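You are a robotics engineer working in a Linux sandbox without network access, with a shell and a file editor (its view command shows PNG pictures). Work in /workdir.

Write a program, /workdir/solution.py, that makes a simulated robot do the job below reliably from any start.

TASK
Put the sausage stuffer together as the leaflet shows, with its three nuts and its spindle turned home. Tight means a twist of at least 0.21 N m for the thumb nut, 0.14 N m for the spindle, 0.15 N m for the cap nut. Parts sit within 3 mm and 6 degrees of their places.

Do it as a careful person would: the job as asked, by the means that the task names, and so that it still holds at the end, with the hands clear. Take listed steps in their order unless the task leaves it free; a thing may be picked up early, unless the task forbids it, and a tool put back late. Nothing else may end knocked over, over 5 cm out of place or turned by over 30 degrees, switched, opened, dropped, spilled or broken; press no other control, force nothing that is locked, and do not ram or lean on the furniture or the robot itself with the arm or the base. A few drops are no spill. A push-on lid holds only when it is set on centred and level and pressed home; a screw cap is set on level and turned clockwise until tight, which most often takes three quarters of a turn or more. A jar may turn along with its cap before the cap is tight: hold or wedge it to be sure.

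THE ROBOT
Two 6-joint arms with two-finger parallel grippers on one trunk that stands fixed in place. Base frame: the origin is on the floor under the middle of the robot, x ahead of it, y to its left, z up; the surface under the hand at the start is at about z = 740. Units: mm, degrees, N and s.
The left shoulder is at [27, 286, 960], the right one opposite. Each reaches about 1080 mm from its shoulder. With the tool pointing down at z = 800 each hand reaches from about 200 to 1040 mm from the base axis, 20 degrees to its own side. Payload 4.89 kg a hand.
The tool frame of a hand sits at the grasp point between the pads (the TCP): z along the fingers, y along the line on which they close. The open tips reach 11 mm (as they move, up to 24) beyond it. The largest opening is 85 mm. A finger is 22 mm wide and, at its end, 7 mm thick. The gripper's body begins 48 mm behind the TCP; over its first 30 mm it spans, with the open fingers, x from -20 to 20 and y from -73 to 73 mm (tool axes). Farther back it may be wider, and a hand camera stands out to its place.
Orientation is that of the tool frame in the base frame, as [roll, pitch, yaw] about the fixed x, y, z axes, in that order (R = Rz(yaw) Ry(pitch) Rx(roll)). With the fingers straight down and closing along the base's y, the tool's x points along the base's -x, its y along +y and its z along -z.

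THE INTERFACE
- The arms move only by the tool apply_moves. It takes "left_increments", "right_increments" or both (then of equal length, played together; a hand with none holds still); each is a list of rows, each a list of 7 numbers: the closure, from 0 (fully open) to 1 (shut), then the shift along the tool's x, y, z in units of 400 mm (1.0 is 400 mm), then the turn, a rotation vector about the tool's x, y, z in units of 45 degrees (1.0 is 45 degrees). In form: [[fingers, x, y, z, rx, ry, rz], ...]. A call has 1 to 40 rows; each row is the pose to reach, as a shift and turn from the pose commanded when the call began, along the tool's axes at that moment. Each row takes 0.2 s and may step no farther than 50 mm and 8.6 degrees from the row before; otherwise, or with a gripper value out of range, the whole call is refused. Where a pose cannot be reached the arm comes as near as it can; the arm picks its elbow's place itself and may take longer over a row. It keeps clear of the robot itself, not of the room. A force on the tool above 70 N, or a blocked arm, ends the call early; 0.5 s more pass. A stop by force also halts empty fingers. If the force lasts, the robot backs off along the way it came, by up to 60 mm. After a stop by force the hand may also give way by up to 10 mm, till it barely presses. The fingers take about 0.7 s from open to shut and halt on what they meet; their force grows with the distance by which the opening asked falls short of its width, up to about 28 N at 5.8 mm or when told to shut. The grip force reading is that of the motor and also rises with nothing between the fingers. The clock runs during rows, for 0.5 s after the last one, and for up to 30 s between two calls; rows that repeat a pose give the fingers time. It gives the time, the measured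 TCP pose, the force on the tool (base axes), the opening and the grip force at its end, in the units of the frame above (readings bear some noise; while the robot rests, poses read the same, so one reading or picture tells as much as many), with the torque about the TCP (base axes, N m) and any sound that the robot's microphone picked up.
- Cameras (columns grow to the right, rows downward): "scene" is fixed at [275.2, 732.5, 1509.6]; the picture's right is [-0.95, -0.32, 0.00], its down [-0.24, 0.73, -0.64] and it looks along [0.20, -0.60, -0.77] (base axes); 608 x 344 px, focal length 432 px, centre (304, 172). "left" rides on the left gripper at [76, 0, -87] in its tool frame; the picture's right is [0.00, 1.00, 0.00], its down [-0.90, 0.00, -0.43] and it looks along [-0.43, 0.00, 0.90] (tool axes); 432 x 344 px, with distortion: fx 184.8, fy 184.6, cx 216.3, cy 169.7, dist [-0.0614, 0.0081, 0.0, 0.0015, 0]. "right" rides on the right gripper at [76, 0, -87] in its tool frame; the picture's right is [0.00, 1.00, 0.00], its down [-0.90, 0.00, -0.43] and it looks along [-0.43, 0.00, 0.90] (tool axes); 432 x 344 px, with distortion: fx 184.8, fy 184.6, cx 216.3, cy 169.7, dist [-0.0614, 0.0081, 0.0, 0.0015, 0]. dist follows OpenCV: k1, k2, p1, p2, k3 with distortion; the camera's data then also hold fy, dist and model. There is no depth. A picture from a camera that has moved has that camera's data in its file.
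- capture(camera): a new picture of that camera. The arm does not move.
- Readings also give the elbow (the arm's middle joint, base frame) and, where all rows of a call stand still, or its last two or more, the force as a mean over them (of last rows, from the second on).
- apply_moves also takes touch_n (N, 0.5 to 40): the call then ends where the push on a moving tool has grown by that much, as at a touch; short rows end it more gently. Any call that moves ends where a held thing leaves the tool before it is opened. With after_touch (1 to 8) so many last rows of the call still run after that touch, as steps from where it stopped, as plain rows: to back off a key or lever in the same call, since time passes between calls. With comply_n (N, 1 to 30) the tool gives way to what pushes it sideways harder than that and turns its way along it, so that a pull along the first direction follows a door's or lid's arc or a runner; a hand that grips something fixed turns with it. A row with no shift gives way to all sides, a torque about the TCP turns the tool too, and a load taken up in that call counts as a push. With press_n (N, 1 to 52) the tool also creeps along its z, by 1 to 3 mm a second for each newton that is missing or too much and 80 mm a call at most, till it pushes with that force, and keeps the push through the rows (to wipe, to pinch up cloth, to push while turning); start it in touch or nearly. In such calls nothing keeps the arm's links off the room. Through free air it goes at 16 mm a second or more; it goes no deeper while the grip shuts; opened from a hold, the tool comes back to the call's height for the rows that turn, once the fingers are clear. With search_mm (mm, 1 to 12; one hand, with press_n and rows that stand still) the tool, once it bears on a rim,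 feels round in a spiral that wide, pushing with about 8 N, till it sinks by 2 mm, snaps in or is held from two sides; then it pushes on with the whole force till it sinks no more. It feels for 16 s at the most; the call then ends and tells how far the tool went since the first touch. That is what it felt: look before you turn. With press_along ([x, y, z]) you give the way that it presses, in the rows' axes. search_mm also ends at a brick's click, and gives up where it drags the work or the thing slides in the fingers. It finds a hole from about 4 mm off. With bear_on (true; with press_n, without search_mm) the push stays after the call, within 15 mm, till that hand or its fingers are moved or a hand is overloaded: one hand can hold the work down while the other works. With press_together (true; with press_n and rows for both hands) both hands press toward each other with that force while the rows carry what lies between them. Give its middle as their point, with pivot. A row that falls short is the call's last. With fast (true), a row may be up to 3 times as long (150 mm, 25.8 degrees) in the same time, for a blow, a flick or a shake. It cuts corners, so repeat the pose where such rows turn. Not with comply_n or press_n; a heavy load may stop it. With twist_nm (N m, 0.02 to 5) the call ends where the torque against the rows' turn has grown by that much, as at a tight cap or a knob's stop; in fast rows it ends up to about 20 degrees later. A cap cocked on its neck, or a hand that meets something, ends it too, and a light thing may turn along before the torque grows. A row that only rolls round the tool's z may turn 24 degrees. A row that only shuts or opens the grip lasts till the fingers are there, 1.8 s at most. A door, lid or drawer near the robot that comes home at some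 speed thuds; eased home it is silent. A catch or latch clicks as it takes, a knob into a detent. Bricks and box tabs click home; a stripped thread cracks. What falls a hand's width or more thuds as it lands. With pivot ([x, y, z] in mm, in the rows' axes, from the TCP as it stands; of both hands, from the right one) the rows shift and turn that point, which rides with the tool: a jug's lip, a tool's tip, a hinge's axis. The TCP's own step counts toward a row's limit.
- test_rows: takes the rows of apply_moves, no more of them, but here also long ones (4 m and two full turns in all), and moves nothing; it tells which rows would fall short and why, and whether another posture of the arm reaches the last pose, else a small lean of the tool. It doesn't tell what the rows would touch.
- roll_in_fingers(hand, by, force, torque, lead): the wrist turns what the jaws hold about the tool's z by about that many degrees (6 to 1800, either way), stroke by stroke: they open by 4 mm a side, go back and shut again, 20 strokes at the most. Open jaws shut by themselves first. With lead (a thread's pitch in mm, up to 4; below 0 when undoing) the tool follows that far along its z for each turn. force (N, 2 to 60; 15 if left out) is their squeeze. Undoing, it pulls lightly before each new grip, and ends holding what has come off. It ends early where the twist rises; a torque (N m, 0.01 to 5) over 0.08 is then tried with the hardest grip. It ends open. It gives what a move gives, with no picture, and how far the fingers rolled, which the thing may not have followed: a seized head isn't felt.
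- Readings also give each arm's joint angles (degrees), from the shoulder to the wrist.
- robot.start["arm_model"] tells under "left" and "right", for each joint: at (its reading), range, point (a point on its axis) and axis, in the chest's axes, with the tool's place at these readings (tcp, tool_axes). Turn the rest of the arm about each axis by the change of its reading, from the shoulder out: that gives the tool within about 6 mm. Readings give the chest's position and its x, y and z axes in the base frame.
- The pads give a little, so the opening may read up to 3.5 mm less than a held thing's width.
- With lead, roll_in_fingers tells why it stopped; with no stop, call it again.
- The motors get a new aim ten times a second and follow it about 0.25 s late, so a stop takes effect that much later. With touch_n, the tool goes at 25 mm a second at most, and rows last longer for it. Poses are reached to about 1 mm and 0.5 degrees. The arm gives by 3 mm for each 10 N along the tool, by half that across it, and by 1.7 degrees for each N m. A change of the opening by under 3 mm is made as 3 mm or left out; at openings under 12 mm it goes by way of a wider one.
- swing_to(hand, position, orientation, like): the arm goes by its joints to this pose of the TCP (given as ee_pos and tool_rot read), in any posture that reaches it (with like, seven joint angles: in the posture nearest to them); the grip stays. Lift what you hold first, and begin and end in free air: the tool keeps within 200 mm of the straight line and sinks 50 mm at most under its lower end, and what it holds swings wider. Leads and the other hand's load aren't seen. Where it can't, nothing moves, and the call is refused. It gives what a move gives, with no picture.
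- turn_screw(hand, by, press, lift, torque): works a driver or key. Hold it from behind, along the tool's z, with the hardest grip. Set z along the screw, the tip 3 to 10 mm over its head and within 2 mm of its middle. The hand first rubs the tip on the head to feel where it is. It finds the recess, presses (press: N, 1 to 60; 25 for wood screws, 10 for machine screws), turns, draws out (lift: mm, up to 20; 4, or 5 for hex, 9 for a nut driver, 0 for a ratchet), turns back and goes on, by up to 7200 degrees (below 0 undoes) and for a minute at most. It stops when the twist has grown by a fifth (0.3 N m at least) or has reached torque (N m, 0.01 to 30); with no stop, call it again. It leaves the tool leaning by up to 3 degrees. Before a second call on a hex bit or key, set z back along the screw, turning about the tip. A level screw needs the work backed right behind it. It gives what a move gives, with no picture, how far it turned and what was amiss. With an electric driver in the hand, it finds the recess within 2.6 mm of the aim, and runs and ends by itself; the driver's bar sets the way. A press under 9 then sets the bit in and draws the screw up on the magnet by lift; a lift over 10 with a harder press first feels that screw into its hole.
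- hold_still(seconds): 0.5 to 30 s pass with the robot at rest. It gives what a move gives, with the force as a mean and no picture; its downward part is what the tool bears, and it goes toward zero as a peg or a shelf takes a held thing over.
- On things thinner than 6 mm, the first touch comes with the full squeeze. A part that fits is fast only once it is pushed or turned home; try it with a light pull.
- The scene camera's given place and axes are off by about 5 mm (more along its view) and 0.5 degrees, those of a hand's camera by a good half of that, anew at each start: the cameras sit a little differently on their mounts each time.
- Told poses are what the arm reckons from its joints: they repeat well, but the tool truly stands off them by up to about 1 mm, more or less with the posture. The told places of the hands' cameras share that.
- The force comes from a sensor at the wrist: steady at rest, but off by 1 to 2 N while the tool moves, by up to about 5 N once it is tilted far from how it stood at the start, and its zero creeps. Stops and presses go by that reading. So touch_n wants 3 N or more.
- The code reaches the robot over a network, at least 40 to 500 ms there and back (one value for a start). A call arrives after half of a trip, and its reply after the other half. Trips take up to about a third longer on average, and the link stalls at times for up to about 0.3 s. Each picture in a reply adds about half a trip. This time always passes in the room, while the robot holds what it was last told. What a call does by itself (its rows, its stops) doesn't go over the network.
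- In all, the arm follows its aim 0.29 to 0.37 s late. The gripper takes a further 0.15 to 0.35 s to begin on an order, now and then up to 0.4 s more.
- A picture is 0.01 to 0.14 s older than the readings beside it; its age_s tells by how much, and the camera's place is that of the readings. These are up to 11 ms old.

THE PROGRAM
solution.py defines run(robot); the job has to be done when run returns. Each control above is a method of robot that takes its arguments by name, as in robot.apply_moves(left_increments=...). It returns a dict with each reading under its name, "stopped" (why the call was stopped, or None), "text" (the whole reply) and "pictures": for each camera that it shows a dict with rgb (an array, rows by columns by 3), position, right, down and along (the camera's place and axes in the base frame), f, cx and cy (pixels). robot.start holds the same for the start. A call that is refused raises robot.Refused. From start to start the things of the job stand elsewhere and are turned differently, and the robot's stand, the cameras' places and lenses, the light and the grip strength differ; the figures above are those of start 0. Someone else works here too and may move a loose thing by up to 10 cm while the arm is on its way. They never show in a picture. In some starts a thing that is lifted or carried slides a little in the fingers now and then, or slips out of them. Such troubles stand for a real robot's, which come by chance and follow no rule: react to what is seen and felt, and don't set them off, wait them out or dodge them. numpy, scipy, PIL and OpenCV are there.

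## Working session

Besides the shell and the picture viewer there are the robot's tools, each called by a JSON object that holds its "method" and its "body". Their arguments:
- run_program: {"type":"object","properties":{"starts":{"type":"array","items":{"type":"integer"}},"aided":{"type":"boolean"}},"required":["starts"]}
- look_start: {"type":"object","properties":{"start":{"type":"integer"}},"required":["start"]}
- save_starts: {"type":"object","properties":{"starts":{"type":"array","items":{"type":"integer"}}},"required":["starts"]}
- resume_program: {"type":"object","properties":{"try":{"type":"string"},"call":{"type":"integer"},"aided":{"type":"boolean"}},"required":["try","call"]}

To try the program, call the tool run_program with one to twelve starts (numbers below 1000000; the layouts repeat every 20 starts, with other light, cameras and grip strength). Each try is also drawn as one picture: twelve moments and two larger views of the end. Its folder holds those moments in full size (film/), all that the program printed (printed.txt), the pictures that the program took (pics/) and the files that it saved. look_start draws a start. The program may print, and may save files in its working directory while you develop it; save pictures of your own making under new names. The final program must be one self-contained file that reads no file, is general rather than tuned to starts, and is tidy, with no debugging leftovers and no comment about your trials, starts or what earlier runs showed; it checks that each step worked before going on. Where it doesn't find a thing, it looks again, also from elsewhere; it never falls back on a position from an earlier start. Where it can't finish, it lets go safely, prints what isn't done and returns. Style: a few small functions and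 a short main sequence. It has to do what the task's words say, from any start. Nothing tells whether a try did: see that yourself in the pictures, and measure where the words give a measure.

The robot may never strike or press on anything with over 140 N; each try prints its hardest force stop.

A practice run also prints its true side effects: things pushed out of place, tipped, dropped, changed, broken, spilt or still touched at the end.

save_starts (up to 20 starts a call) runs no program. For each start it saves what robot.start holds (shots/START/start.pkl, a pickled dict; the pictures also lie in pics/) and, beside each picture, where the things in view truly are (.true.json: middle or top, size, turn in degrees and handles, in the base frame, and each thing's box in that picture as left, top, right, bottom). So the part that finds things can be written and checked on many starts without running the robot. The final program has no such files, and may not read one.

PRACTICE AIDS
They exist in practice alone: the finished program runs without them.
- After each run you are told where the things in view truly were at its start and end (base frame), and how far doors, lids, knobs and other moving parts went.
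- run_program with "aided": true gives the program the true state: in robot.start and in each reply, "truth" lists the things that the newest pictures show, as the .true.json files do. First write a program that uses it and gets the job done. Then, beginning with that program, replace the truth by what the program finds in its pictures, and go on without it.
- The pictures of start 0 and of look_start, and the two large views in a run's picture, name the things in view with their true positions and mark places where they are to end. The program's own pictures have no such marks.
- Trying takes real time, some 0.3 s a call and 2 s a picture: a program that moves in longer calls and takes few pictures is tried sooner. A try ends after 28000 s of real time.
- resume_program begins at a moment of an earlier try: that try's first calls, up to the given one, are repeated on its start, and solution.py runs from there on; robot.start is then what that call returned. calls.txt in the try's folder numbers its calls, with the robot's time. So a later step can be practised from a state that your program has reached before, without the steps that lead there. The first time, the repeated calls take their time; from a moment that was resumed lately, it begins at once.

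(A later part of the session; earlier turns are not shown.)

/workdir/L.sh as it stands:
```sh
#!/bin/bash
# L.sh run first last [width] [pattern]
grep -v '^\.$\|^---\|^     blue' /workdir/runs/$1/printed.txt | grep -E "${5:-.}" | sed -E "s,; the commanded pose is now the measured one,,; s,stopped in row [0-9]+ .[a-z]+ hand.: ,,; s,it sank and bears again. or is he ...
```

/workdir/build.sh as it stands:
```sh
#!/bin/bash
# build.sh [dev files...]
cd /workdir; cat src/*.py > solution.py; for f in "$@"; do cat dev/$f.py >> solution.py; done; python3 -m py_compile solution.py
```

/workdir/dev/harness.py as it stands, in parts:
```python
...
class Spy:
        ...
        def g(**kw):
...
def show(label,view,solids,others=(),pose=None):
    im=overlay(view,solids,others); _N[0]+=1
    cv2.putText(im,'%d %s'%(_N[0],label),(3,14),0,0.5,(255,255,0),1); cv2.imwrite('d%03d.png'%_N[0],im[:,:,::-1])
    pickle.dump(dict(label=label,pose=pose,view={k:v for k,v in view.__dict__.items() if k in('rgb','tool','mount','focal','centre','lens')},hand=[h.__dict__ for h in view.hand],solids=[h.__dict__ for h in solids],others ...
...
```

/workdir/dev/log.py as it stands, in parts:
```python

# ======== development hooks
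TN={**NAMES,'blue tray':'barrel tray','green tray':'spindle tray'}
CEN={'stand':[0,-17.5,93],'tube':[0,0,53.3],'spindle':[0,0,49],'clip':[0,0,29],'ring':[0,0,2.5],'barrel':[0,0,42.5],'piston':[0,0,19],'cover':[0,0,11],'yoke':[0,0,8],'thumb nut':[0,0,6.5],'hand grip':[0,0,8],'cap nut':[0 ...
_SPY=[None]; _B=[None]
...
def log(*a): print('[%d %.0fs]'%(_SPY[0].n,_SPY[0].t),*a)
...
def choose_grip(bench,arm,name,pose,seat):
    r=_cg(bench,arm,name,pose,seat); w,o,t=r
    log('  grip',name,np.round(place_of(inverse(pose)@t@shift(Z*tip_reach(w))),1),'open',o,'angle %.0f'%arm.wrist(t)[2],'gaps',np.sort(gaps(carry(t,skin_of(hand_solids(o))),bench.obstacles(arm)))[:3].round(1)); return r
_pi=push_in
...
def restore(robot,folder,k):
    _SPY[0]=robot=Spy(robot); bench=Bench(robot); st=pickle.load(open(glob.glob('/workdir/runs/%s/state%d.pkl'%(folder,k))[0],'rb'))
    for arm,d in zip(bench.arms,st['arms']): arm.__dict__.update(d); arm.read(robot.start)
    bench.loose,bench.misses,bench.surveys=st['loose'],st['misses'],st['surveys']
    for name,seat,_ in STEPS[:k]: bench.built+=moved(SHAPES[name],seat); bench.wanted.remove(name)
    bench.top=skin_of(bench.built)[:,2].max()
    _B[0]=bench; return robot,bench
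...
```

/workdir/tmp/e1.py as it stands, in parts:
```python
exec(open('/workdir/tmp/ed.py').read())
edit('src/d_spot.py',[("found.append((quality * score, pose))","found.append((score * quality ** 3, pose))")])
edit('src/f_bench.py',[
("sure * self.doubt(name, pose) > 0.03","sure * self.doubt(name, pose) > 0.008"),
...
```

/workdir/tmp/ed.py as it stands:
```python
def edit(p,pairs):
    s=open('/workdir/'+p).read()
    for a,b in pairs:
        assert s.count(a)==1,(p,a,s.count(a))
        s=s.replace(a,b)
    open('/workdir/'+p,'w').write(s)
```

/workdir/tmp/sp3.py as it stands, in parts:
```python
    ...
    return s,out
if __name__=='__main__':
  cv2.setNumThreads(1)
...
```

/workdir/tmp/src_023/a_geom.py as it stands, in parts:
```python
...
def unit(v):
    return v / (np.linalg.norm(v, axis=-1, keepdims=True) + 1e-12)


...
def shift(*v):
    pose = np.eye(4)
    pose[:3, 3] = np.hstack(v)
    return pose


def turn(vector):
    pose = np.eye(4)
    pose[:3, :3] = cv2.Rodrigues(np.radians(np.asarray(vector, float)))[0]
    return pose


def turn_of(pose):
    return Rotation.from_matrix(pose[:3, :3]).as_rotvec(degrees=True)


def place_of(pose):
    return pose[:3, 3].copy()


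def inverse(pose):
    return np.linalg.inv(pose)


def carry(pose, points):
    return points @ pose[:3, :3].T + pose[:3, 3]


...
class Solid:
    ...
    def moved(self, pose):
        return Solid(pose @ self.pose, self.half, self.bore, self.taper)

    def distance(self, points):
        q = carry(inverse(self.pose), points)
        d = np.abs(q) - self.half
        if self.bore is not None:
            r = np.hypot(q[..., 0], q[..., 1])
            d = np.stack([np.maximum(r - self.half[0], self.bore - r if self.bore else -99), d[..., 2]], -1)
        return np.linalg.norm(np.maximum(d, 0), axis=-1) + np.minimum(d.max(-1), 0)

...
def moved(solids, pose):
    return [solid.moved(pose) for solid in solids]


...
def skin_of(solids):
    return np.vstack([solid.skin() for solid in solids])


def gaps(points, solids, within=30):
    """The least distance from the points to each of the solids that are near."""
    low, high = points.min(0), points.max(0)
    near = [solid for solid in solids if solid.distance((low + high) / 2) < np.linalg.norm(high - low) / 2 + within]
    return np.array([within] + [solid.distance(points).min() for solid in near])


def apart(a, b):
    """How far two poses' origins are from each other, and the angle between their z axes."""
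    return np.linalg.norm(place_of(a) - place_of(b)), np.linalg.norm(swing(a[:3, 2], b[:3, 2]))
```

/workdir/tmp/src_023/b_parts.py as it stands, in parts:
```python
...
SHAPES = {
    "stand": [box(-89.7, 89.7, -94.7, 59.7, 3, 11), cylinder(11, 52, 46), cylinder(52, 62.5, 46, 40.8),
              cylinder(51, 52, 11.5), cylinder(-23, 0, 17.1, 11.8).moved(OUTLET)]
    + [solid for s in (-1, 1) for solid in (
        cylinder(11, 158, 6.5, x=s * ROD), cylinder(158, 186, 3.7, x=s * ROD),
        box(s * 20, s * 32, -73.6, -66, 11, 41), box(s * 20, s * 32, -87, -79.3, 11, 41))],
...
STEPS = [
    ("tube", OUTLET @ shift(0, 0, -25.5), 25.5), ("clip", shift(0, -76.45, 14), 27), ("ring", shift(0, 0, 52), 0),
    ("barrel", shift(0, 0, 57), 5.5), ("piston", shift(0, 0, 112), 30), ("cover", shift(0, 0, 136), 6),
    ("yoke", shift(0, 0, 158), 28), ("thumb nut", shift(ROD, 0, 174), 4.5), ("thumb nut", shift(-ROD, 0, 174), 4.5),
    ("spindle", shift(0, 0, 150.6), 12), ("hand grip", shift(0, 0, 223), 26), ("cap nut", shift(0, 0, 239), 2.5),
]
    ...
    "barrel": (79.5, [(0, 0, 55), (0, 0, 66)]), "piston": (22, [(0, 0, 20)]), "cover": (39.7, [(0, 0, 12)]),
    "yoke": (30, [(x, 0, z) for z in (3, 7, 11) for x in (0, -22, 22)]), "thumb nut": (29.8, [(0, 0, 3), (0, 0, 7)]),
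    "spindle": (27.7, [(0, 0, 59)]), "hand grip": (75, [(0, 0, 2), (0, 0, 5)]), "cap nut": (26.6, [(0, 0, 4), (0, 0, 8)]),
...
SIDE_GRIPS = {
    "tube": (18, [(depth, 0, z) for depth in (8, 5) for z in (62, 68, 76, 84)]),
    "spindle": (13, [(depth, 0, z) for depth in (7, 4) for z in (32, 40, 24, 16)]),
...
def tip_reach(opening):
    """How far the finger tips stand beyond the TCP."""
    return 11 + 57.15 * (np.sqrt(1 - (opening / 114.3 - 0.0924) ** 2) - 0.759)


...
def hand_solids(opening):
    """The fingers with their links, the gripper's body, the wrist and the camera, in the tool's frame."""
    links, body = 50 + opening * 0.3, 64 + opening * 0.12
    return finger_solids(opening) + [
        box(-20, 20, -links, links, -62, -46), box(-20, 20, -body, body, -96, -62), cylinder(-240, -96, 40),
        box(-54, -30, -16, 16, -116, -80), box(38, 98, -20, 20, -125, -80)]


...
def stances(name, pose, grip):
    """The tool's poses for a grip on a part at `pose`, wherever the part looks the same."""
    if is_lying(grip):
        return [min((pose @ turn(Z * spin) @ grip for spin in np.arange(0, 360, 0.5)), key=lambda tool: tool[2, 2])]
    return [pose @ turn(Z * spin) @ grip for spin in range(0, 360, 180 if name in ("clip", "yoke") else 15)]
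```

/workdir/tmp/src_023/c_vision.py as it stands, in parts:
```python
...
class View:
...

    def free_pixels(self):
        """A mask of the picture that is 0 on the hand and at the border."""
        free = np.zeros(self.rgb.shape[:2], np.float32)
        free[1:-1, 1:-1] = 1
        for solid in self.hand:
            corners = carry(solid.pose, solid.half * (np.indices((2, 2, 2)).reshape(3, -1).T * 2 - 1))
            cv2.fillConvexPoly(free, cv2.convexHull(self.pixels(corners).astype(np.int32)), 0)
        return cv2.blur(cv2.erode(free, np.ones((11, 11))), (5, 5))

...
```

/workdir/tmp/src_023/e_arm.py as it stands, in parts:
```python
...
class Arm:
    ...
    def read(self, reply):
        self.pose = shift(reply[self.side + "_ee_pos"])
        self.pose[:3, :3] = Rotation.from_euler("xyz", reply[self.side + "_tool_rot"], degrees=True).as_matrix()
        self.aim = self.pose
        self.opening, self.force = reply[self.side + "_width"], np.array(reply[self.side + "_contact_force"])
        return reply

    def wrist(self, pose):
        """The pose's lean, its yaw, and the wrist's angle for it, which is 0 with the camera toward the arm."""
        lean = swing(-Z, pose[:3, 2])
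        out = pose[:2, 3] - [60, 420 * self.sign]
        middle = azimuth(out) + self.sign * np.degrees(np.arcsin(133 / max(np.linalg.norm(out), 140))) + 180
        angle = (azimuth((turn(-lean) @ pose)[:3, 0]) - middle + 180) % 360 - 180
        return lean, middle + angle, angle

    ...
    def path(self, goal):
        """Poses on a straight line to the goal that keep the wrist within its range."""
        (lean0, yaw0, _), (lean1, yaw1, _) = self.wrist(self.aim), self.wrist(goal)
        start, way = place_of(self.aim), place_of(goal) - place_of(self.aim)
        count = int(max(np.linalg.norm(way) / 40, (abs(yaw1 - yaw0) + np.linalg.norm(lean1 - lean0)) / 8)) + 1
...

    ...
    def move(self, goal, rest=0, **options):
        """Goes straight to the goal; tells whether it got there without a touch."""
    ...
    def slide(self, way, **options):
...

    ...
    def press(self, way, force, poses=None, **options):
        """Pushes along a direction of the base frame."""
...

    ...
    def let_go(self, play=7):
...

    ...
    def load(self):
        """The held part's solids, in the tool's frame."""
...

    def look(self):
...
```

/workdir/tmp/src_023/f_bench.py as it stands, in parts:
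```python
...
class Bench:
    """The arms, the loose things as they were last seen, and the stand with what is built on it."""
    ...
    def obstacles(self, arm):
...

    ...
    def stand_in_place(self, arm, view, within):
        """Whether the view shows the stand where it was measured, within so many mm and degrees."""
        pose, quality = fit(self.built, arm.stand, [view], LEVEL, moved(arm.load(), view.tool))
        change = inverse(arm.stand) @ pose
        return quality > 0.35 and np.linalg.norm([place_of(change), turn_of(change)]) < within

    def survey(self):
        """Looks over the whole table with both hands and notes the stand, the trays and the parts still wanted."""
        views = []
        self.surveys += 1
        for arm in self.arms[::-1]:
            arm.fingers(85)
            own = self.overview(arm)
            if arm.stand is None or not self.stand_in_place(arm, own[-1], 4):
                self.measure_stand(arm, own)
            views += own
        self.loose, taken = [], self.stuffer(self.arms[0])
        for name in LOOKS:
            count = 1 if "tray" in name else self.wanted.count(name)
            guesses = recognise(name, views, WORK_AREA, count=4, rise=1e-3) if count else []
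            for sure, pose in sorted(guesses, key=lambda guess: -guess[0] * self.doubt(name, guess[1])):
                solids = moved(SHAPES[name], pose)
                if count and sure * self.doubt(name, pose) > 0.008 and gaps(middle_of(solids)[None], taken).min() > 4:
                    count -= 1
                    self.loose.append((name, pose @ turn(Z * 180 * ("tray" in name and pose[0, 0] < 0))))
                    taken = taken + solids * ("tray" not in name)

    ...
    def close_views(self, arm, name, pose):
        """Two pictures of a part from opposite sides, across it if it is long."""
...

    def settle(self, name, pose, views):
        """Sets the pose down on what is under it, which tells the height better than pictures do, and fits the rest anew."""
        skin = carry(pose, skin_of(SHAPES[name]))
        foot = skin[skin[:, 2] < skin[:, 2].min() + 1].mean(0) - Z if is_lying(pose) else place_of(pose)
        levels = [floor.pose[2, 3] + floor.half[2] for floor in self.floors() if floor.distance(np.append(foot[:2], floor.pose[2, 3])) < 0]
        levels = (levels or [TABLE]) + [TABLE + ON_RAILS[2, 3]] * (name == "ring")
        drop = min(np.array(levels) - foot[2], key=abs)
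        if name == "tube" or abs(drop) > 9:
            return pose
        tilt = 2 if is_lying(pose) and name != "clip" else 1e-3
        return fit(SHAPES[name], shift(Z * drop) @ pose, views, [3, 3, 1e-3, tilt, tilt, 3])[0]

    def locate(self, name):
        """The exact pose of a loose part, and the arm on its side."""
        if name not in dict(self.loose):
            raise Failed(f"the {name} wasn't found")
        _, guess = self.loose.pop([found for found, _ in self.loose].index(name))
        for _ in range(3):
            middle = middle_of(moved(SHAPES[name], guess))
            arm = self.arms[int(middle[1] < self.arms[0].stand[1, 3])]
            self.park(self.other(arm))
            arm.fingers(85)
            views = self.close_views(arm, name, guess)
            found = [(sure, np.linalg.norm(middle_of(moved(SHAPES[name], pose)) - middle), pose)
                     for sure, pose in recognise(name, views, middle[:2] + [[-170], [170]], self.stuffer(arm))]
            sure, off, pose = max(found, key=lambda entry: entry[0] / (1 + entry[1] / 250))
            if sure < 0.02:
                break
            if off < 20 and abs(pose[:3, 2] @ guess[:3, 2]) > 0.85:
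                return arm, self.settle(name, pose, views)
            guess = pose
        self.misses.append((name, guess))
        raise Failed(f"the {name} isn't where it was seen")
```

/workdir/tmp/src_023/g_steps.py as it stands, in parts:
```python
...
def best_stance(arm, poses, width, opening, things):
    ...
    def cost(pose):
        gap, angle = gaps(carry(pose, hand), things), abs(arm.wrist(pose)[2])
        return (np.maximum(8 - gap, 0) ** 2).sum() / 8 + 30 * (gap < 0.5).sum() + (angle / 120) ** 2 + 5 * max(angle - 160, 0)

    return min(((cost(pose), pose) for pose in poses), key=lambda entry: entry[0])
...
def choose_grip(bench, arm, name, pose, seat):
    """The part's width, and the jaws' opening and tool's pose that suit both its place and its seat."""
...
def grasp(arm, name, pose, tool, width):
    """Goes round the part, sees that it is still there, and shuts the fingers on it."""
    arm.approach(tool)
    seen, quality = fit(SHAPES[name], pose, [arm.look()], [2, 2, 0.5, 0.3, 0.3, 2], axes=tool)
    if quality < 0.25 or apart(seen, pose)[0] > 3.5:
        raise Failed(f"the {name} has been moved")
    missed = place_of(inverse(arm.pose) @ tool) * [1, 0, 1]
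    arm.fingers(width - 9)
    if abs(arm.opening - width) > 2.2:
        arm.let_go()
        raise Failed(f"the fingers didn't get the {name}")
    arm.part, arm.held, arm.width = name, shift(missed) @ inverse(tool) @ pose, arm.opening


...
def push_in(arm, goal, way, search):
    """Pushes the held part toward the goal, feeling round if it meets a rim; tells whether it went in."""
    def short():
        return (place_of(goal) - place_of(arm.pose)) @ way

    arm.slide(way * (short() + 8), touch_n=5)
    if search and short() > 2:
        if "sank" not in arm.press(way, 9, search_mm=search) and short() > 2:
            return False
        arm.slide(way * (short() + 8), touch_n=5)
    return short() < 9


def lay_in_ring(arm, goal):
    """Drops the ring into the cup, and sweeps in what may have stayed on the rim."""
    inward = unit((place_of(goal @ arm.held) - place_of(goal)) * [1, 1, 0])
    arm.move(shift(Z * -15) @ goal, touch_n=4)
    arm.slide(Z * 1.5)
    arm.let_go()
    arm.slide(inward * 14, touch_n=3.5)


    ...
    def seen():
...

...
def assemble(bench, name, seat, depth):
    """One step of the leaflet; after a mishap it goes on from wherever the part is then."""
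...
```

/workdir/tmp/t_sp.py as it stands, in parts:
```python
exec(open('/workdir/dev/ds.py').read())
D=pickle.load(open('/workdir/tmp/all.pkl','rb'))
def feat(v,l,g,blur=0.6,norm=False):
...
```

```bash
cd /workdir; ./L.sh 023_start1 1 400 220 | sed -n '/STEP 6/,/STEP 7/p' | grep -v 'find_at_seat\|stand_in_place\|survey'; ./L.sh 023_start4 1 12 220;  ./L.sh 023_start10 1 30 220 | grep -v 'find_at_seat\|stand_in_place\|survey'; ./L.sh 023_start6 1 400 220 | sed -n '/STEP 6/,/STEP 7/p' | grep -v 'find_at_seat\|survey'
```

```text
[220 509s] STEP 6 yoke
[228 529s] recognise yoke 0.39 [ 600. -252. 740.] [0. 0. 1.] err[ 0.2 0.3 -0.3] tilt0 | 0.01 [ 524. -244. 741.] [0. 0. 1.] err[-75.9 8.3 0.6] tilt0
[228 529s] fit settle yoke q0.81 d [0. 0. 0.] [ 0. 0. -0.] err[0.2 0.3 0. ] tilt0 2
[228 529s] grip yoke [22. -0. 7.] open 46 angle -9 gaps [-1.6 5. 9. ]
 #231 apply right {'touch_n': 7} p=[622.3, -253.5, 774.0] f=[0.1, -0.6, 2.1] w=46.3 :: touch
[231 542s] width yoke 46.3
something is in the right hand's way
[272 649s] recognise yoke 0.43 [ 600. -252. 740.] [0. 0. 1.] err[ 0.3 0.4 -0.2] tilt0 | 0.01 [ 524. -243. 741.] [0. 0. 1.] err[-75.8 9.2 1.1] tilt0
[272 649s] fit settle yoke q0.83 d [-0. 0. 0.] [ 0. 0. -0.] err[0.2 0.4 0. ] tilt0 2
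[272 649s] grip yoke [22. -0. 7.] open 35.0 angle -9 gaps [1.6 3.8 7.5]
[279 666s] fit grasp yoke q0.82 d [-0. -0.2 0. ] [-0. 0.1 0.1] err[0.2 0.3 0. ] tilt0 1
[280 667s] width yoke 30.0
[283 674s] held yoke q0.70 [ 0.3 0.1 -0.1] [0. 0.1 0.1] err[ 0. -0. 0.2] tilt0 (was [-0. 0.3 0.1])
[288 681s] held yoke q0.71 [ 0.3 -0. -0.1] [-0. 0.1 0.1] err[ 0.2 0.4 -0. ] tilt1 (was [ 0.1 0.7 -0.1])
 #289 apply right {'touch_n': 5} p=[512.4, 210.7, 928.9] f=[0.4, -0.2, -2.4] w=30.0 :: touch
[289 684s] push_in True left [ 0.3 -0.2 -0.5] angle 63 gap 10.0
 #290 apply right {'press_n': 10} p=[512.4, 210.8, 928.8] f=[-2.0, -2.8, 10.0] w=30.0 :: 
[293 690s] DONE yoke err[0.1 0.1 0. ] tilt0
[293 690s] STEP 7 thumb nut
[0 0s] STEP 0 tube
[18 32s] fit measure_stand stand q0.72 d [-1.9 -1.8 0. ] [0. 0. 0.2] err[-0.1 0.1 0. ] tilt0 3
[37 70s] fit measure_stand stand q0.62 d [ 0.3 -4.1 0. ] [0. 0. 0.3] err[0.7 0.3 0. ] tilt0 3
[37 70s] survey [array([-0.98, 0.25, -2.51, -0.21, -0.22, -0.06]), array([-1.21, -2.94, 0.27, -0.17, 0.1 , -0.07])]
[45 117s] recognise tube 0.26 [435. 334. 760.] [ 0.8 -0.6 0.03] err[ 1.3 -0.1 0.1] tilt3 | 0.26 [435. 334. 760.] [ 0.8 -0.6 0.03] err[ 1.3 -0.1 0.1] tilt3
[45 117s] grip tube [ 5. -0. 68.] open 34 angle -38 gaps [ 3.4 13.2 17.2]
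[52 134s] fit grasp tube q0.07 d [-0.5 -1.1 0. ] [-0.2 -0. -0. ] err[ 65.9 -17.1 4.1] tilt116 1
[52 134s] width tube 33.7
the tube has been moved
[59 152s] fit find_at_seat tube q0.29 d [ 0.1 1.8 -2.4] [-3. -2.1 -0. ] err[ 78.9 -253.6 15.4] tilt116 1
[61 157s] fit find_at_seat tube q0.24 d [-1.6 2.9 2.9] [ 2.7 -0.3 0. ] err[ 78.8 -252. 15.4] tilt116 2
[64 165s] fit find_at_seat tube q0.19 d [-0.1 1.5 -4.4] [-2.6 -0.5 -0. ] err[ 80.1 -253.5 13.1] tilt116 3
[0 0s] STEP 0 tube
[18 31s] fit measure_stand stand q0.71 d [-3.4 -1.7 0. ] [ 0. 0. -0.2] err[0.1 0.1 0. ] tilt0 3
[37 66s] fit measure_stand stand q0.59 d [-3.2 1.1 0. ] [0. 0. 0.5] err[-0.5 -0. 0. ] tilt0 3
[45 112s] recognise tube 0.23 [558. 394. 764.] [ 0.65 -0.76 -0.1 ] err[ 1.2 -0.4 1.2] tilt13 | 0.23 [558. 394. 764.] [ 0.65 -0.76 -0.11] err[ 1.2 -0.4 1.2] tilt13
[45 112s] grip tube [ 8. -0. 68.] open 28 angle 125 gaps [-1.7 4.1 8.1]
 #49 apply left {'touch_n': 7} p=[603.3, 341.5, 787.4] f=[-0.5, -0.2, 1.9] w=28.5 :: touch
[49 131s] width tube 28.5
something is in the left hand's way
[90 238s] recognise tube 0.21 [558. 394. 763.] [ 0.65 -0.76 -0.09] err[ 1.2 -0.6 1.1] tilt13 | 0.21 [558. 394. 763.] [ 0.65 -0.76 -0.09] err[ 1.2 -0.6 1.1] tilt13
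[90 238s] grip tube [ 8. -0. 68.] open 28 angle 125 gaps [-1.6 4.3 8.3]
 #94 apply left {'touch_n': 7} p=[602.4, 340.5, 787.4] f=[-0.7, 0.1, 0.8] w=27.6 :: touch
[94 257s] width tube 27.6
something is in the left hand's way
[135 364s] recognise tube 0.22 [558. 394. 764.] [ 0.64 -0.76 -0.1 ] err[ 1. -0.6 1.1] tilt13 | 0.21 [558. 394. 763.] [ 0.64 -0.76 -0.1 ] err[ 1.1 -0.7 1.1] tilt13
[135 364s] grip tube [ 8. -0. 62.] open 28 angle 124 gaps [-1.8 4.6 8.6]
[269 647s] STEP 6 yoke
[277 668s] recognise yoke 0.41 [ 506. -135. 744.] [0. 0. 1.] err[ 0.1 -1.2 0.1] tilt0 | 0.00 [ 437. -134. 745.] [0. 0. 1.] err[-68.8 -0.1 0.5] tilt0
[277 668s] fit settle yoke q0.79 d [-0. -0. 0.] [0. 0. 0.] err[ 0.1 -1.3 0. ] tilt0 2
[277 668s] grip yoke [ 0. -0. 3.] open 46 angle -19 gaps [ 5. 9. 12.4]
[284 685s] fit grasp yoke q0.82 d [-0.5 0.2 0.4] [-0. -0. -0.1] err[-0.4 -1. 0.4] tilt0 1
[285 688s] width yoke 30.1
[288 694s] held yoke q0.74 [-0. 0.2 0.4] [ 0. -0.6 0.2] err[ 0.3 -0.4 -0.4] tilt0 (was [ 0.6 -0.4 0. ])
[288 694s] fit stand_in_place stand q0.62 d [ 0.6 -0.2 0. ] [0. 0. 1.4] err[0.4 0.9 0. ] tilt0 1
[291 697s] held yoke q0.73 [-0.4 0.1 0.7] [ 0.1 -0.8 0.3] err[ 0.9 -0.7 -0.8] tilt0 (was [ 1. -0.9 -0.1])
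 #292 apply right {'touch_n': 5} p=[488.9, 232.1, 952.8] f=[0.1, -0.6, -1.6] w=30.1 :: touch
 #293 apply right {'press_n': 9, 'search_mm': 3} p=[490.2, 231.4, 936.9] f=[-0.4, -0.5, 2.0] w=30.1 :: went [1.2, -0.7, -16.0] | SANK
 #294 apply right {'touch_n': 5} p=[490.1, 231.4, 936.9] f=[-0.2, -0.5, -0.3] w=30.1 :: touch
[294 706s] push_in False left [ -1.3 0.7 -12.5] angle 29 gap 5.3
[298 710s] held yoke q0.71 [-0.1 0.2 0.2] [ 0. -0.6 0.1] err[ 0.5 -1.2 0.1] tilt1 (was [ 0.7 -1.2 0.3])
[298 710s] fit stand_in_place stand q0.61 d [ 0.7 -0.5 0. ] [0. 0. 1.7] err[0.5 0.5 0. ] tilt0 1
[303 717s] held yoke q0.71 [-0. 0.2 0.1] [ 0. -1.3 0. ] err[ 0.9 -0.7 -0.2] tilt1 (was [ 1.1 -0.6 -0.1])
 #304 apply right {'touch_n': 5} p=[488.3, 232.2, 952.6] f=[-0.4, -0.1, -1.6] w=30.1 :: touch
 #305 apply right {'press_n': 9, 'search_mm': 4} p=[488.0, 231.6, 944.8] f=[0.7, -0.1, -0.6] w=30.1 :: went [-0.3, -0.2, -7.6] | SANK
 #306 apply right {'touch_n': 5} p=[488.0, 231.6, 944.8] f=[-0.4, -0.7, -0.9] w=30.1 :: touch
[306 725s] push_in False left [ 0.8 0.5 -20.4] angle 29 gap 5.3
[309 728s] held yoke q0.74 [0.1 0.2 0. ] [0.1 4.9 0.2] err[ 0.1 -0.5 0. ] tilt5 (was [ 0.2 -1.1 0.1])
[309 728s] fit stand_in_place stand q0.62 d [1. 0.2 0. ] [0. 0. 2.] err[0.7 1.1 0. ] tilt0 1
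[314 735s] held yoke q0.76 [-0.1 -0.1 0.4] [ 0. -0.2 -0. ] err[ 0.3 -0.1 -0.5] tilt0 (was [ 0.2 -0.2 -0.2])
 #315 apply right {'touch_n': 5} p=[489.5, 234.8, 952.5] f=[0.3, -0.4, -1.2] w=30.1 :: touch
 #316 apply right {'press_n': 9, 'search_mm': 4} p=[489.2, 228.8, 922.7] f=[0.1, 0.1, 0.8] w=30.1 :: went [-0.6, -6.1, -29.5] | SANK
 #317 apply right {'touch_n': 5} p=[489.1, 228.8, 922.7] f=[0.0, 0.0, -0.8] w=30.1 :: touch
[317 752s] push_in True left [0.7 6. 1.7] angle 29 gap 4.7
 #318 apply right {'press_n': 10} p=[489.1, 228.9, 922.7] f=[-1.1, -1.5, 9.3] w=30.1 :: 
[321 758s] DONE yoke err[-1.2 1.1 0. ] tilt0
[321 758s] STEP 7 thumb nut
```

```bash
cd /workdir; ./L.sh 023_start6 1 60 200 | sed -n '5,18p'; echo; cat runs/023_start*/printed.txt | grep 'stand_in_place' | sed -E 's/.*stand (q[0-9.]+) d \[([^]]*)\] \[([^]]*)\] err\[([^]]*)\].*/\1 \2 \3 \4/' | awk '{printf "%s d%.1f a%.1f e%.1f; ", $1, sqrt($2*$2+$3*$3), $7, sqrt($8*$8+$9*$9)}'
```

```text
[45 123s] recognise tube 0.15 [586. 461. 764.] [-1. -0. 0.] err[-0.5 -0.3 0.3] tilt5 | 0.14 [586. 461. 764.] [-1. -0. 0.] err[-0.5 -0.4 0.3] tilt5
[45 123s] grip tube [ 8. -0. 62.] open 34 angle -22 gaps [ 7.2 12.3 13.4]
[50 138s] fit grasp tube q0.62 d [ 0.1 -0. 0.1] [ 0. -0. 0.] err[-0.4 -0.3 0.5] tilt5 1
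[51 140s] width tube 17.9
[54 145s] held tube q0.57 [-0.7 -0.1 0.5] [-0. -1. 0.1] err[-0.2 0.2 -1.1] tilt5 (was [-0.9 0.4 0.3])
[54 145s] fit stand_in_place stand q0.60 d [ 1.2 -0.3 0. ] [ 0. 0. -0.1] err[ 1. -0.7 0. ] tilt0 1
[59 159s] held tube q0.58 [-1.1 0. -0.3] [ 0. -2.4 -0. ] err[ 0.2 -0. -1.1] tilt5 (was [-0.9 0.3 0.8])
 #60 apply left {'touch_n': 5} p=[363.8, 265.1, 788.0] f=[-0.7, -0.4, 0.4] w=17.9 :: touch
 #61 apply left {'press_n': 9, 'search_mm': 3} p=[387.5, 255.2, 789.5] f=[-0.9, 1.8, -1.0] w=17.6 :: went [0.8, -3.1, 1.2]
 #62 apply left {'touch_n': 5} p=[387.9, 254.8, 789.9] f=[-1.7, -0.4, 0.7] w=17.6 :: touch
[62 183s] push_in True left [-1.2 3.8 -1.6] angle -10 gap 6.5
 #63 apply left {'press_n': 10} p=[388.0, 254.8, 790.0] f=[-9.1, 6.9, -0.2] w=17.6 :: 
[66 189s] fit find_at_seat tube q0.67 d [ 0.1 -1.3 1.9] [1.8 1.9 0. ] err[-1.2 0.3 1.2] tilt9 1
[66 189s] DONE tube err[-0.9 3.4 1. ] tilt9

q0.60 d0.7 a-0.1 e1.0; q0.73 d0.4 a-0.3 e0.7; q0.70 d0.1 a-0.1 e0.4; q0.66 d0.3 a-0.4 e0.5; q0.68 d0.1 a0.1 e0.5; q0.66 d0.2 a0.2 e0.4; q0.68 d0.8 a0.4 e1.4; q0.70 d0.8 a-0.5 e1.1; q0.64 d0.3 a0.3 e0.6; q0.66 d0.2 a0.2 e0.8; q0.66 d0.1 a-0.1 e0.5; q0.63 d0.5 a-0.1 e0.3; q0.63 d0.5 a0.2 e0.4; q0.57 d0.6 a0.1 e0.1; q0.71 d0.4 a0.0 e0.4; q0.52 d1.6 a-0.3 e1.1; q0.68 d0.3 a-0.0 e0.3; q0.57 d1.8 a0.4 e1.3; q0.58 d1.3 a0.0 e0.7; q0.62 d0.2 a-0.1 e0.7; q0.60 d0.4 a-0.2 e0.6; q0.60 d0.4 a-0.1 e0.3; q0.58 d0.5 a-0.5 e0.6; q0.65 d0.2 a0.2 e0.4; q0.67 d0.3 a-0.1 e0.4; q0.70 d1.2 a0.8 e1.0; q0.68 d0.6 a-0.2 e0.7; q0.66 d0.4 a-0.2 e0.5; q0.62 d0.8 a-0.2 e0.4; q0.65 d0.3 a0.2 e0.3; q0.62 d0.1 a-0.1 e0.2; q0.67 d0.6 a0.1 e1.6; q0.67 d0.6 a0.2 e0.6; q0.72 d0.5 a0.2 e0.5; q0.73 d0.8 a0.2 e0.8; q0.76 d0.8 a-0.0 e0.7; q0.73 d1.2 a0.1 e0.3; q0.69 d1.2 a0.5 e0.6; q0.71 d0.9 a0.1 e0.4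; q0.69 d1.2 a0.0 e0.1; q0.72 d0.8 a0.3 e0.8; q0.71 d0.9 a0.4 e1.0; q0.70 d0.6 a0.3 e0.7; q0.68 d0.8 a0.3 e0.5; q0.74 d1.0 a-0.0 e1.1; q0.60 d0.8 a0.3 e1.5; q0.66 d0.4 a-0.1 e0.8; q0.60 d0.2 a0.1 e0.9; q0.59 d0.3 a-0.2 e0.9; q0.63 d1.7 a0.2 e1.8; q0.66 d0.7 a0.2 e0.9; q0.69 d1.1 a0.2 e1.3; q0.66 d0.1 a0.3 e0.3; q0.66 d0.1 a0.3 e0.2; q0.69 d0.4 a0.0 e0.6; q0.70 d0.2 a0.2 e0.4; q0.60 d0.7 a0.1 e1.4; q0.73 d1.0 a0.1 e1.1; q0.60 d0.6 a-0.1 e1.2; q0.65 d1.3 a0.3 e2.0; q0.66 d1.5 a0.3 e2.0; q0.68 d0.4 a0.1 e0.5; q0.61 d0.1 a0.2 e0.2; q0.61 d0.2 a0.3 e0.0; q0.60 d1.2 a-0.1 e1.2; q0.57 d2.1 a1.2 e0.6; q0.57 d0.8 a1.1 e1.0; q0.54 d1.6 a1.3 e0.4; q0.50 d0.6 a1.7 e1.0; q0.62 d1.3 a0.8 e0.8; q0.61 d1.5 a0.9 e0.5; q0.62 d0.6 a1.4 e1.0; q0.61 d0.9 a1.7 e0.7; q0.62 d1.0 a2.0 e1.3; q0.59 d1.6 a0.8 e0.7; q0.51 d1.5 a1.0 e0.5; q0.64 d1.7 a0.8 e1.4; q0.65 d2.2 a1.2 e0.9; q0.63 d0.9 a0.9 e1.0; q0.58 d2.2 a1.1 e0.5; q0.64 d1.6 a0.7 e1.0; q0.62 d2.3 a1.4 e0.7; q0.63 d1.4 a0.8 e0.9; q0.62 d1.6 a1.4 e0.5; q0.60 d1.4 a0.9 e1.0; q0.57 d2.3 a1.2 e0.8; q0.65 d0.6 a0.1 e0.5; q0.65 d0.8 a0.2 e0.9; q0.50 d6.0 a-1.3 e5.7; q0.67 d0.9 a-0.1 e0.5; q0.71 d0.8 a-0.1 e0.6; q0.73 d0.6 a-0.1 e0.5; q0.73 d0.5 a-0.1 e0.5; q0.62 d1.1 a-0.2 e0.6; q0.64 d0.5 a-0.1 e0.2; q0.68 d0.6 a0.2 e0.4; q0.64 d0.4 a-0.0 e0.2; q0.64 d0.8 a-0.2 e0.2; q0.65 d0.3 a-0.0 e0.4; q0.73 d0.1 a-0.2 e0.3; q0.65 d0.2 a-0.1 e0.1; q0.64 d0.5 a-0.0 e0.4; q0.63 d0.3 a0.3 e0.6; 
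```

```bash
cd /workdir; cat > tmp/e2.py <<'E'
exec(open('/workdir/tmp/ed.py').read())
edit('src/c_vision.py',[
('''    def free_pixels(self):''','''    def dim_highlights(self):
        """Lets edges of hue count far more than those of brightness, which glints and shadows make as well."""
        grey = self.smooth.mean(2, keepdims=True)
        self.smooth = 0.3 * grey + 2.1 * (self.smooth - grey) / (grey + 0.1)

    def free_pixels(self):''')])
edit('src/f_bench.py',[
('''            views = self.close_views(arm, name, guess)
''','''            views = self.close_views(arm, name, guess)
            for view in views if name == "spindle" else ():
                view.dim_highlights()
'''),
('if name == "tube" or abs(drop) > 9:','if name == "tube" or drop < -9:'),
("np.linalg.norm([place_of(change), turn_of(change)]) < within","np.linalg.norm([place_of(change), 2 * turn_of(change)]) < within"),
("own[-1], 4)","own[-1], 4.5)"),
])
edit('src/g_steps.py',[
("apart(seen, pose)[0] > 3.5","apart(seen, pose)[0] > 5"),
('''    if search and short() > 2:
        if "sank"''','''    if short() > 2:
        arm.press(way, 8)
    if search and short() > 2:
        if "sank"'''),
])
E
python3 tmp/e2.py
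cat > dev/t1.py <<'E'

def peek(arm,label):
    v=arm.look(); t=_TRUTH['sealing ring'][0]
    log('PEEK',label,'tool',np.round(place_of(arm.pose),1),arm.opening,arm.force,'ring',{k:v for k,v in t.items() if k not in('name','box','handles')},'cup',np.round(place_of(arm.stand),1))
    show(label,v,moved(SHAPES['ring'],arm.stand@shift(0,0,52)))
def lay_in_ring(arm, goal):
    inward = unit((place_of(goal @ arm.held) - place_of(goal)) * [1, 1, 0])
    arm.move(shift(Z * -15) @ goal, touch_n=4); peek(arm,'touch')
    arm.slide(Z * 1.5)
    arm.let_go(); peek(arm,'open')
    for k in range(4):
        arm.slide(inward * 4, touch_n=3.5); peek(arm,'sweep')
    arm.slide(Z*30); peek(arm,'up')
    raise SystemExit
def run(robot):
    robot,bench=restore(robot,'023_start7',2)
    try:
        for name,seat,depth in STEPS[2:3]: assemble(bench,name,seat,depth)
    except BaseException:
        import traceback; print('CRASH',traceback.format_exc()[-200:])
E
./build.sh harness log t1
```

```text
(no output)
```

{"method": "resume_program", "body": {"try": "023_start7", "call": 159, "aided": true}}

```text
start 7: the program ran to its end; ended at 485 s after 40 calls; force stops 0; side effects: none; picture: runs/024_start7/film.png
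truly, at the start (base frame, mm): stuffer stand middle [523.0, 38.0, 833.0], turned 37.0 degrees; sealing ring middle [436.0, 398.0, 754.0], turned -88.0 degrees; filled barrel middle [562.0, 370.0, 786.0], turned 21.0 degrees; piston middle [425.0, -171.0, 763.0], turned -91.0 degrees; barrel cover middle [615.0, -178.0, 755.0], turned -91.0 degrees; yoke middle [587.0, -346.0, 752.0], turned -171.0 degrees; hand grip middle [518.0, -170.0, 752.0], turned -91.0 degrees; stuffing tube middle [579.0, 280.0, 764.0], turned -87.0 degrees; locking clip middle [441.0, 273.0, 773.0], turned -88.0 degrees; thumb nut middle [413.0, -266.0, 750.0], turned -91.0 degrees; thumb nut middle [388.0, -360.0, 750.0], turned -139.0 degrees; spindle middle [506.0, -277.0, 756.0], turned -105.0 degrees; cap nut middle [563.0, -259.0, 752.0], turned -11.0 degrees; sausage stuffer leaflet middle [821.0, 81.0, 873.0], turned -93.0 degrees; spindle tray middle [518.0, -244.0, 753.0], turned -91.0 degrees; barrel tray middle [523.0, 341.0, 752.0], turned -88.0 degrees
truly, at the end (base frame, mm): stuffer stand middle [523.0, 38.0, 833.0], turned 37.0 degrees; sealing ring middle [512.0, 52.0, 794.0], turned -112.0 degrees; filled barrel middle [562.0, 376.0, 786.0], turned 21.0 degrees; piston middle [425.0, -171.0, 763.0], turned -91.0 degrees; barrel cover middle [615.0, -178.0, 755.0], turned -91.0 degrees; yoke middle [587.0, -346.0, 752.0], turned -171.0 degrees; hand grip middle [518.0, -170.0, 752.0], turned -91.0 degrees; stuffing tube middle [569.0, -24.0, 771.0], turned 37.0 degrees; locking clip middle [558.0, -9.0, 783.0], turned 37.0 degrees; thumb nut middle [413.0, -266.0, 750.0], turned -91.0 degrees; thumb nut middle [388.0, -360.0, 750.0], turned -139.0 degrees; spindle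 middle [506.0, -277.0, 756.0], turned -105.0 degrees; cap nut middle [563.0, -259.0, 752.0], turned -11.0 degrees; spindle tray middle [518.0, -244.0, 753.0], turned -91.0 degrees; sausage stuffer leaflet middle [821.0, 81.0, 873.0], turned -93.0 degrees; barrel tray middle [523.0, 342.0, 752.0], turned -88.0 degrees
 398. 752.] [0. 0. 1.] err[-0.4 -0.3  0.4] tilt0
[9 434s]   fit settle ring q0.84 d [-0.  0.  0.] [0. 0. 0.] err[-0.4 -0.3  0.5] tilt0 2
[9 434s]   grip ring [35.   0.  -4.5] open 27 angle -12 gaps [4.1 7.4 7.6]
[16 452s]   fit grasp ring q0.80 d [ 0.   0.4 -0.2] [-0.  0. -0.] err[-0.4  0.1  0.3] tilt0 1
[17 454s]   width ring 11.3
[20 460s]   held ring q0.78 [-1.2 -0.4  1.1] [-0.   0.1  0. ] err[ 0.5  0.2 -1. ] tilt9 (was [-0.4  1.3  0. ])
[20 460s]   fit stand_in_place stand q0.72 d [-0.8  0.7  0. ] [ 0.   0.  -0.2] err[-0.8  0.3  0. ] tilt0 1
[25 471s]   held ring q0.79 [-1.1 -0.5  1.1] [-0.2 -0.   0. ] err[ 0.6  0.2 -1.5] tilt9 (was [-0.1  1.3 -0.5])
    #26 apply left {'touch_n': 4} p=[500.1, 22.8, 827.8] f=[1.0, -0.2, 0.0] t=[0.0, 0.17, -0.02] w=11.3 :: stopped in row 1 (left hand): touch
[27 474s] PEEK touch tool [500.1  22.8 827.8] 11.3 [ 1.  -0.2  0. ] ring {'centre': [513.0, 51.0, 805.0], 'size': [80.0, 80.0, 5.0], 'yaw': -112.0, 'tilt': 8, 'foot_top_z': [797.0, 814.0]} cup [512.6  51.7 740. ]
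[30 477s] PEEK open tool [500.1  22.9 828.8] 25.2 [ 0.8  0.1 -0.1] ring {'centre': [512.0, 52.0, 794.0], 'size': [80.0, 80.0, 5.0], 'yaw': -112.0, 'tilt': 0, 'foot_top_z': [792.0, 797.0]} cup [512.6  51.7 740. ]
[32 478s] PEEK sweep tool [502.   26.7 828.9] 24.7 [ 0.6 -0.6 -0.3] ring {'centre': [512.0, 52.0, 794.0], 'size': [80.0, 80.0, 5.0], 'yaw': -112.0, 'tilt': 0, 'foot_top_z': [792.0, 797.0]} cup [512.6  51.7 740. ]
[34 480s] PEEK sweep tool [503.8  30.1 828.6] 24.7 [ 1.3 -0.7 -0.3] ring {'centre': [512.0, 52.0, 794.0], 'size': [80.0, 80.0, 5.0], 'yaw': -112.0, 'tilt': 0, 'foot_top_z': [792.0, 797.0]} cup [512.6  51.7 740. ]
[36 482s] PEEK sweep tool [504.7  34.3 828.6] 24.7 [ 0.9 -0.3 -0.4] ring {'centre': [512.0, 52.0, 794.0], 'size': [80.0, 80.0, 5.0], 'yaw': -112.0, 'tilt': 0, 'foot_top_z': [792.0, 797.0]} cup [512.6  51.7 740. ]
[38 483s] PEEK sweep tool [506.5  37.6 828.5] 24.7 [ 0.7 -0.8 -0.6] ring {'centre': [512.0, 52.0, 794.0], 'size': [80.0, 80.0, 5.0], 'yaw': -112.0, 'tilt': 0, 'foot_top_z': [792.0, 797.0]} cup [512.6  51.7 740. ]
[40 485s] PEEK up tool [506.6  38.1 859.3] 24.7 [ 0.9 -0.3 -0.4] ring {'centre': [512.0, 52.0, 794.0], 'size': [80.0, 80.0, 5.0], 'yaw': -112.0, 'tilt': 0, 'foot_top_z': [792.0, 797.0]} cup [512.6  51.7 740. ]
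CRASH depth)
    ~~~~~~^^^^^^^^^^^^^^^^^^^^^^^^^
  File "solution.py", line 1005, in put_on
    return lay_in_ring(arm, goal)
  File "solution.py", line 1215, in lay_in_ring
    raise SystemExit
SystemExit
```

```bash
cd /workdir; cat > tmp/e3.py <<'E'
exec(open('/workdir/tmp/ed.py').read())
edit('src/g_steps.py',[
('''    """Drops the ring into the cup, and sweeps in what may have stayed on the rim."""''','''    """Dips the ring into the cup, pushes it to the far wall, drops it, and sweeps in what may have stayed on the rim."""'''),
('''    arm.move(shift(Z * -15) @ goal, touch_n=4)
    arm.slide(Z * 1.5)
''','''    arm.move(shift(-inward - Z * 15) @ goal, touch_n=4)
    arm.slide(inward * 3.5 + Z * 0.5, touch_n=3.5)
'''),
('''        gap, angle = gaps(carry(pose, hand), things), abs(arm.wrist(pose)[2])
        return (np.maximum(8 - gap, 0) ** 2).sum() / 8 + 30 * (gap < 0.5).sum() + (angle / 120) ** 2 + 5 * max(angle - 160, 0)
''','''        lean, _, angle = arm.wrist(pose)
        crowding = sum(max(8 - gap.min(), 0) ** 2 / 8 + 2 * np.maximum(2 - gap, 0).sum() for gap in distances(carry(pose, hand), things))
        return crowding + np.linalg.norm(lean) / 3 + (angle / 120) ** 2 + 5 * max(abs(angle) - 160, 0)
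'''),
])
edit('src/a_geom.py',[
('''def gaps(points, solids, within=30):
    """The least distance from the points to each of the solids that are near."""
    low, high = points.min(0), points.max(0)
    near = [solid for solid in solids if solid.distance((low + high) / 2) < np.linalg.norm(high - low) / 2 + within]
    return np.array([within] + [solid.distance(points).min() for solid in near])
''','''def distances(points, solids, within=30):
    """The points' distances from each of the solids that are near."""
    low, high = points.min(0), points.max(0)
    return [solid.distance(points) for solid in solids if solid.distance((low + high) / 2) < np.linalg.norm(high - low) / 2 + within]


def clearance(points, solids, within=30):
    return min([within] + [gap.min() for gap in distances(points, solids, within)])
''')])
edit('src/b_parts.py',[
('''        return [min((pose @ turn(Z * spin) @ grip for spin in np.arange(0, 360, 0.5)), key=lambda tool: tool[2, 2])]
''','''        plumb = min(np.arange(0, 360, 0.5), key=lambda spin: (pose @ turn(Z * spin) @ grip)[2, 2])
        return [pose @ turn(Z * (plumb + lean)) @ grip for lean in ((0,) if name == "clip" else (0, -12, 12, -24, 24))]
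'''),
('for x in (0, -22, 22)]','for x in (0, -22, 22, -40, 40)]'),
('for z in (62, 68, 76, 84)]','for z in (62, 68, 58, 76, 84, 92)]'),
])
import re
for f in ('src/f_bench.py','src/g_steps.py'):
    s=open(f).read()
    s=re.sub(r'gaps\(((?:[^()]|\((?:[^()]|\((?:[^()]|\([^()]*\))*\))*\))*)\)\.min\(\)',r'clearance(\1)',s)
    open(f,'w').write(s)
s=open('dev/log.py').read()
s=s.replace("# ======== development hooks\n","# ======== development hooks\ndef gaps(p,s): return np.array([30]+[g.min() for g in distances(p,s)])\n").replace("'angle %.0f'%arm.wrist(t)[2],'gaps'","'angle %.0f lean %.0f'%(arm.wrist(t)[2],np.linalg.norm(arm.wrist(t)[0])),'gaps'")
open('dev/log.py','w').write(s)
E
python3 tmp/e3.py; grep -n 'gaps\|clearance' src/*.py | cut -c1-190
```

```text
src/a_geom.py:178:def clearance(points, solids, within=30):
src/f_bench.py:52:        if apart(arm.aim, goal)[0] > 60 or min(clearance(carry(pose, hand), things) for pose in arm.path(goal)) < 12:
src/f_bench.py:54:            if clearance(carry(goal, hand), things) < 12:
src/f_bench.py:63:        while clearance(carry(goal, hand), self.stuffer(arm)) < 12:
src/f_bench.py:111:                if count and sure * self.doubt(name, pose) > 0.008 and clearance(middle_of(solids)[None], taken) > 4:
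src/f_bench.py:119:        near = "tray" in name or clearance(middle[None], floors, 200) < 130 and middle[0] < floors[-1].pose[0, 3] + 220
```

```bash
cd /workdir; cat > tmp/t_grip.py <<'E'
exec(open('/workdir/dev/ds.py').read())
import time
def gaps(p,s): return np.array([30]+[g.min() for g in distances(p,s)])
class R:
    start={s+k:v for s in('left','right') for k,v in (('_ee_pos',[500,0,1000]),('_tool_rot',[180,0,180]),('_width',85),('_contact_force',[0,0,0]))}
def bench_at(run,k,k2=None):
    b=Bench(R); st=pickle.load(open('/workdir/runs/%s/state%d.pkl'%(run,k2 or k),'rb'))
    for arm,d in zip(b.arms,st['arms']): arm.__dict__.update(d)
    b.loose=st['loose']
    for name,seat,_ in STEPS[:k]: b.built+=moved(SHAPES[name],seat); b.wanted.remove(name)
    return b
if __name__=='__main__':
  D=pickle.load(open('/workdir/tmp/all.pkl','rb')); seen=set()
  for f,name,dd,pose,e,tilt in D['rec']:
    run=f.split('/')[0]
    if run<'019' or run[:3] in('020','021','022') or name not in('tube','yoke','spindle') or (run,name) in seen or np.linalg.norm(e)>12: continue
    seen.add((run,name)); k=[s[0] for s in STEPS].index(name)
    if not os.path.exists('/workdir/runs/%s/state%d.pkl'%(run,max(k,1))): continue
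    b=bench_at(run,k,max(k,1)); b.loose=[l for l in b.loose if l[0]!=name]; pose=shift(-e)@pose
    arm=b.arms[name!='tube']; t0=time.time()
    w,o,t=choose_grip(b,arm,name,pose,STEPS[k][1])
    print(run,name,np.round(place_of(inverse(pose)@t@shift(Z*tip_reach(w))),1),'open',o,'angle %.0f lean %.0f'%(arm.wrist(t)[2],np.linalg.norm(arm.wrist(t)[0])),'gaps',np.sort(gaps(carry(t,skin_of(hand_solids(o))),b.obstacles(arm)))[:3].round(1),'%.1fs'%(time.time()-t0))
E
python3 tmp/t_grip.py
```

```text
019_start1 tube [ 7.8 -1.7 62. ] open 34 angle -11 lean 12 gaps [ 7.8  8.2 12.2] 4.5s
019_start19 tube [ 8.  0. 62.] open 34 angle -8 lean 0 gaps [ 9.3 13.  17. ] 4.7s
019_start19 yoke [40. -0.  3.] open 46 angle -8 lean 0 gaps [ 5.   9.  11.9] 0.9s
019_start19 spindle [-0.  0. 59.] open 43.7 angle 2 lean 0 gaps [30.  41.7 49.3] 0.5s
019_start2 tube [ 8. -0. 62.] open 28 angle 126 lean 6 gaps [2.2 3.6 6.6] 5.1s
019_start2 yoke [40. -0.  3.] open 46 angle 6 lean 0 gaps [ 5.   9.  10.5] 1.0s
019_start2 spindle [ 7.  0. 32.] open 29 angle 130 lean 6 gaps [ 3.9  7.9 11.6] 2.2s
019_start4 tube [ 7.8  1.7 92. ] open 34 angle -35 lean 12 gaps [ 5.1 10.  13.5] 5.1s
019_start6 tube [ 8.  0. 62.] open 34 angle -21 lean 1 gaps [ 7.7 12.4 13.1] 4.9s
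019_start7 tube [ 7.8 -1.7 62. ] open 34 angle 4 lean 12 gaps [ 8.4  9.5 10.2] 4.8s
023_start1 tube [ 7.8 -1.7 62. ] open 34 angle -11 lean 12 gaps [ 8.2  8.2 12.2] 5.1s
023_start1 yoke [40.  0.  7.] open 35.0 angle -9 lean 0 gaps [2.5 4.3 7.4] 0.8s
023_start1 spindle [ 7.  0. 40.] open 29 angle -13 lean 0 gaps [ 3.1  7.7 11.7] 1.8s
023_start10 tube [ 8.  0. 58.] open 23.0 angle 124 lean 6 gaps [0.9 3.6 7.6] 4.7s
023_start10 yoke [40. -0.  3.] open 46 angle -3 lean 0 gaps [ 4.9  8.9 12.4] 0.9s
023_start10 spindle [ 7.   0.1 40. ] open 29 angle -34 lean 5 gaps [ 5.   9.  28.3] 2.3s
023_start14 tube [ 8. -0. 68.] open 34 angle 119 lean 5 gaps [3.9 4.4 7.9] 5.4s
023_start14 yoke [-40.  -0.   3.] open 46 angle 17 lean 0 gaps [ 5.  17.6 21.2] 0.7s
023_start14 spindle [ 7.  0. 16.] open 29 angle 160 lean 15 gaps [ 6.2 13.6 17.6] 1.5s
023_start4 tube [ 7.8  1.7 92. ] open 34 angle -36 lean 12 gaps [ 5.1 10.2 14.6] 5.4s
023_start4 yoke [40. -0.  3.] open 46 angle -9 lean 0 gaps [ 5.   9.  11.8] 0.9s
023_start4 spindle [ 7.   0.1 40. ] open 29 angle -63 lean 10 gaps [ 3.4  7.4 30. ] 2.0s
023_start6 tube [ 8. -0. 62.] open 34 angle -22 lean 0 gaps [ 7.7 12.  13.1] 5.1s
023_start6 yoke [40. -0.  3.] open 46 angle -18 lean 0 gaps [ 5.   9.  13.5] 0.9s
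023_start6 spindle [ 7.  0. 40.] open 29 angle -16 lean 7 gaps [ 4.2  8.2 23.2] 2.0s
023_start7 tube [ 7.8 -1.7 62. ] open 34 angle 4 lean 12 gaps [ 8.3  9.8 12.3] 4.8s
023_start7 yoke [40. -0.  3.] open 46 angle 14 lean 0 gaps [4.9 8.9 9.2] 0.8s
023_start7 spindle [ 4.  0. 24.] open 23 angle 152 lean 11 gaps [2.4 6.  6.4] 1.8s
```

```bash
cd /workdir; cat > tmp/e4.py <<'E'
exec(open('/workdir/tmp/ed.py').read())
edit('src/b_parts.py',[('for z in (3, 7, 11) for x in (0, -22, 22, -40, 40)]','for x in (0, -22, 22, -40, 40) for z in (3, 7, 11)]')])
E
python3 tmp/e4.py; python3 tmp/t_grip.py | grep yoke; sed -i 's/^def lay_in_ring/def lay_in_ring0/' dev/t1.py; ./build.sh harness log t1
```

```text
019_start19 yoke [-0. -0.  3.] open 46 angle -9 lean 0 gaps [ 5.   9.  11.9] 0.9s
019_start2 yoke [ 0. -0.  3.] open 46 angle 6 lean 0 gaps [ 5.   9.  10.3] 0.9s
023_start1 yoke [40.  0.  7.] open 35.0 angle -9 lean 0 gaps [2.5 4.3 7.4] 0.7s
023_start10 yoke [ 0. -0.  3.] open 46 angle -3 lean 0 gaps [ 4.9  8.9 12.5] 0.9s
023_start14 yoke [ 0. -0.  3.] open 46 angle 15 lean 0 gaps [ 5.   5.6 11. ] 0.6s
023_start4 yoke [ 0. -0.  3.] open 46 angle -10 lean 0 gaps [ 5.   9.  11.7] 0.8s
023_start6 yoke [ 0. -0.  3.] open 46 angle -19 lean 0 gaps [ 5.   9.  13.5] 0.8s
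023_start7 yoke [ 0. -0.  3.] open 46 angle 15 lean 0 gaps [4.9 5.7 8.9] 0.7s
```

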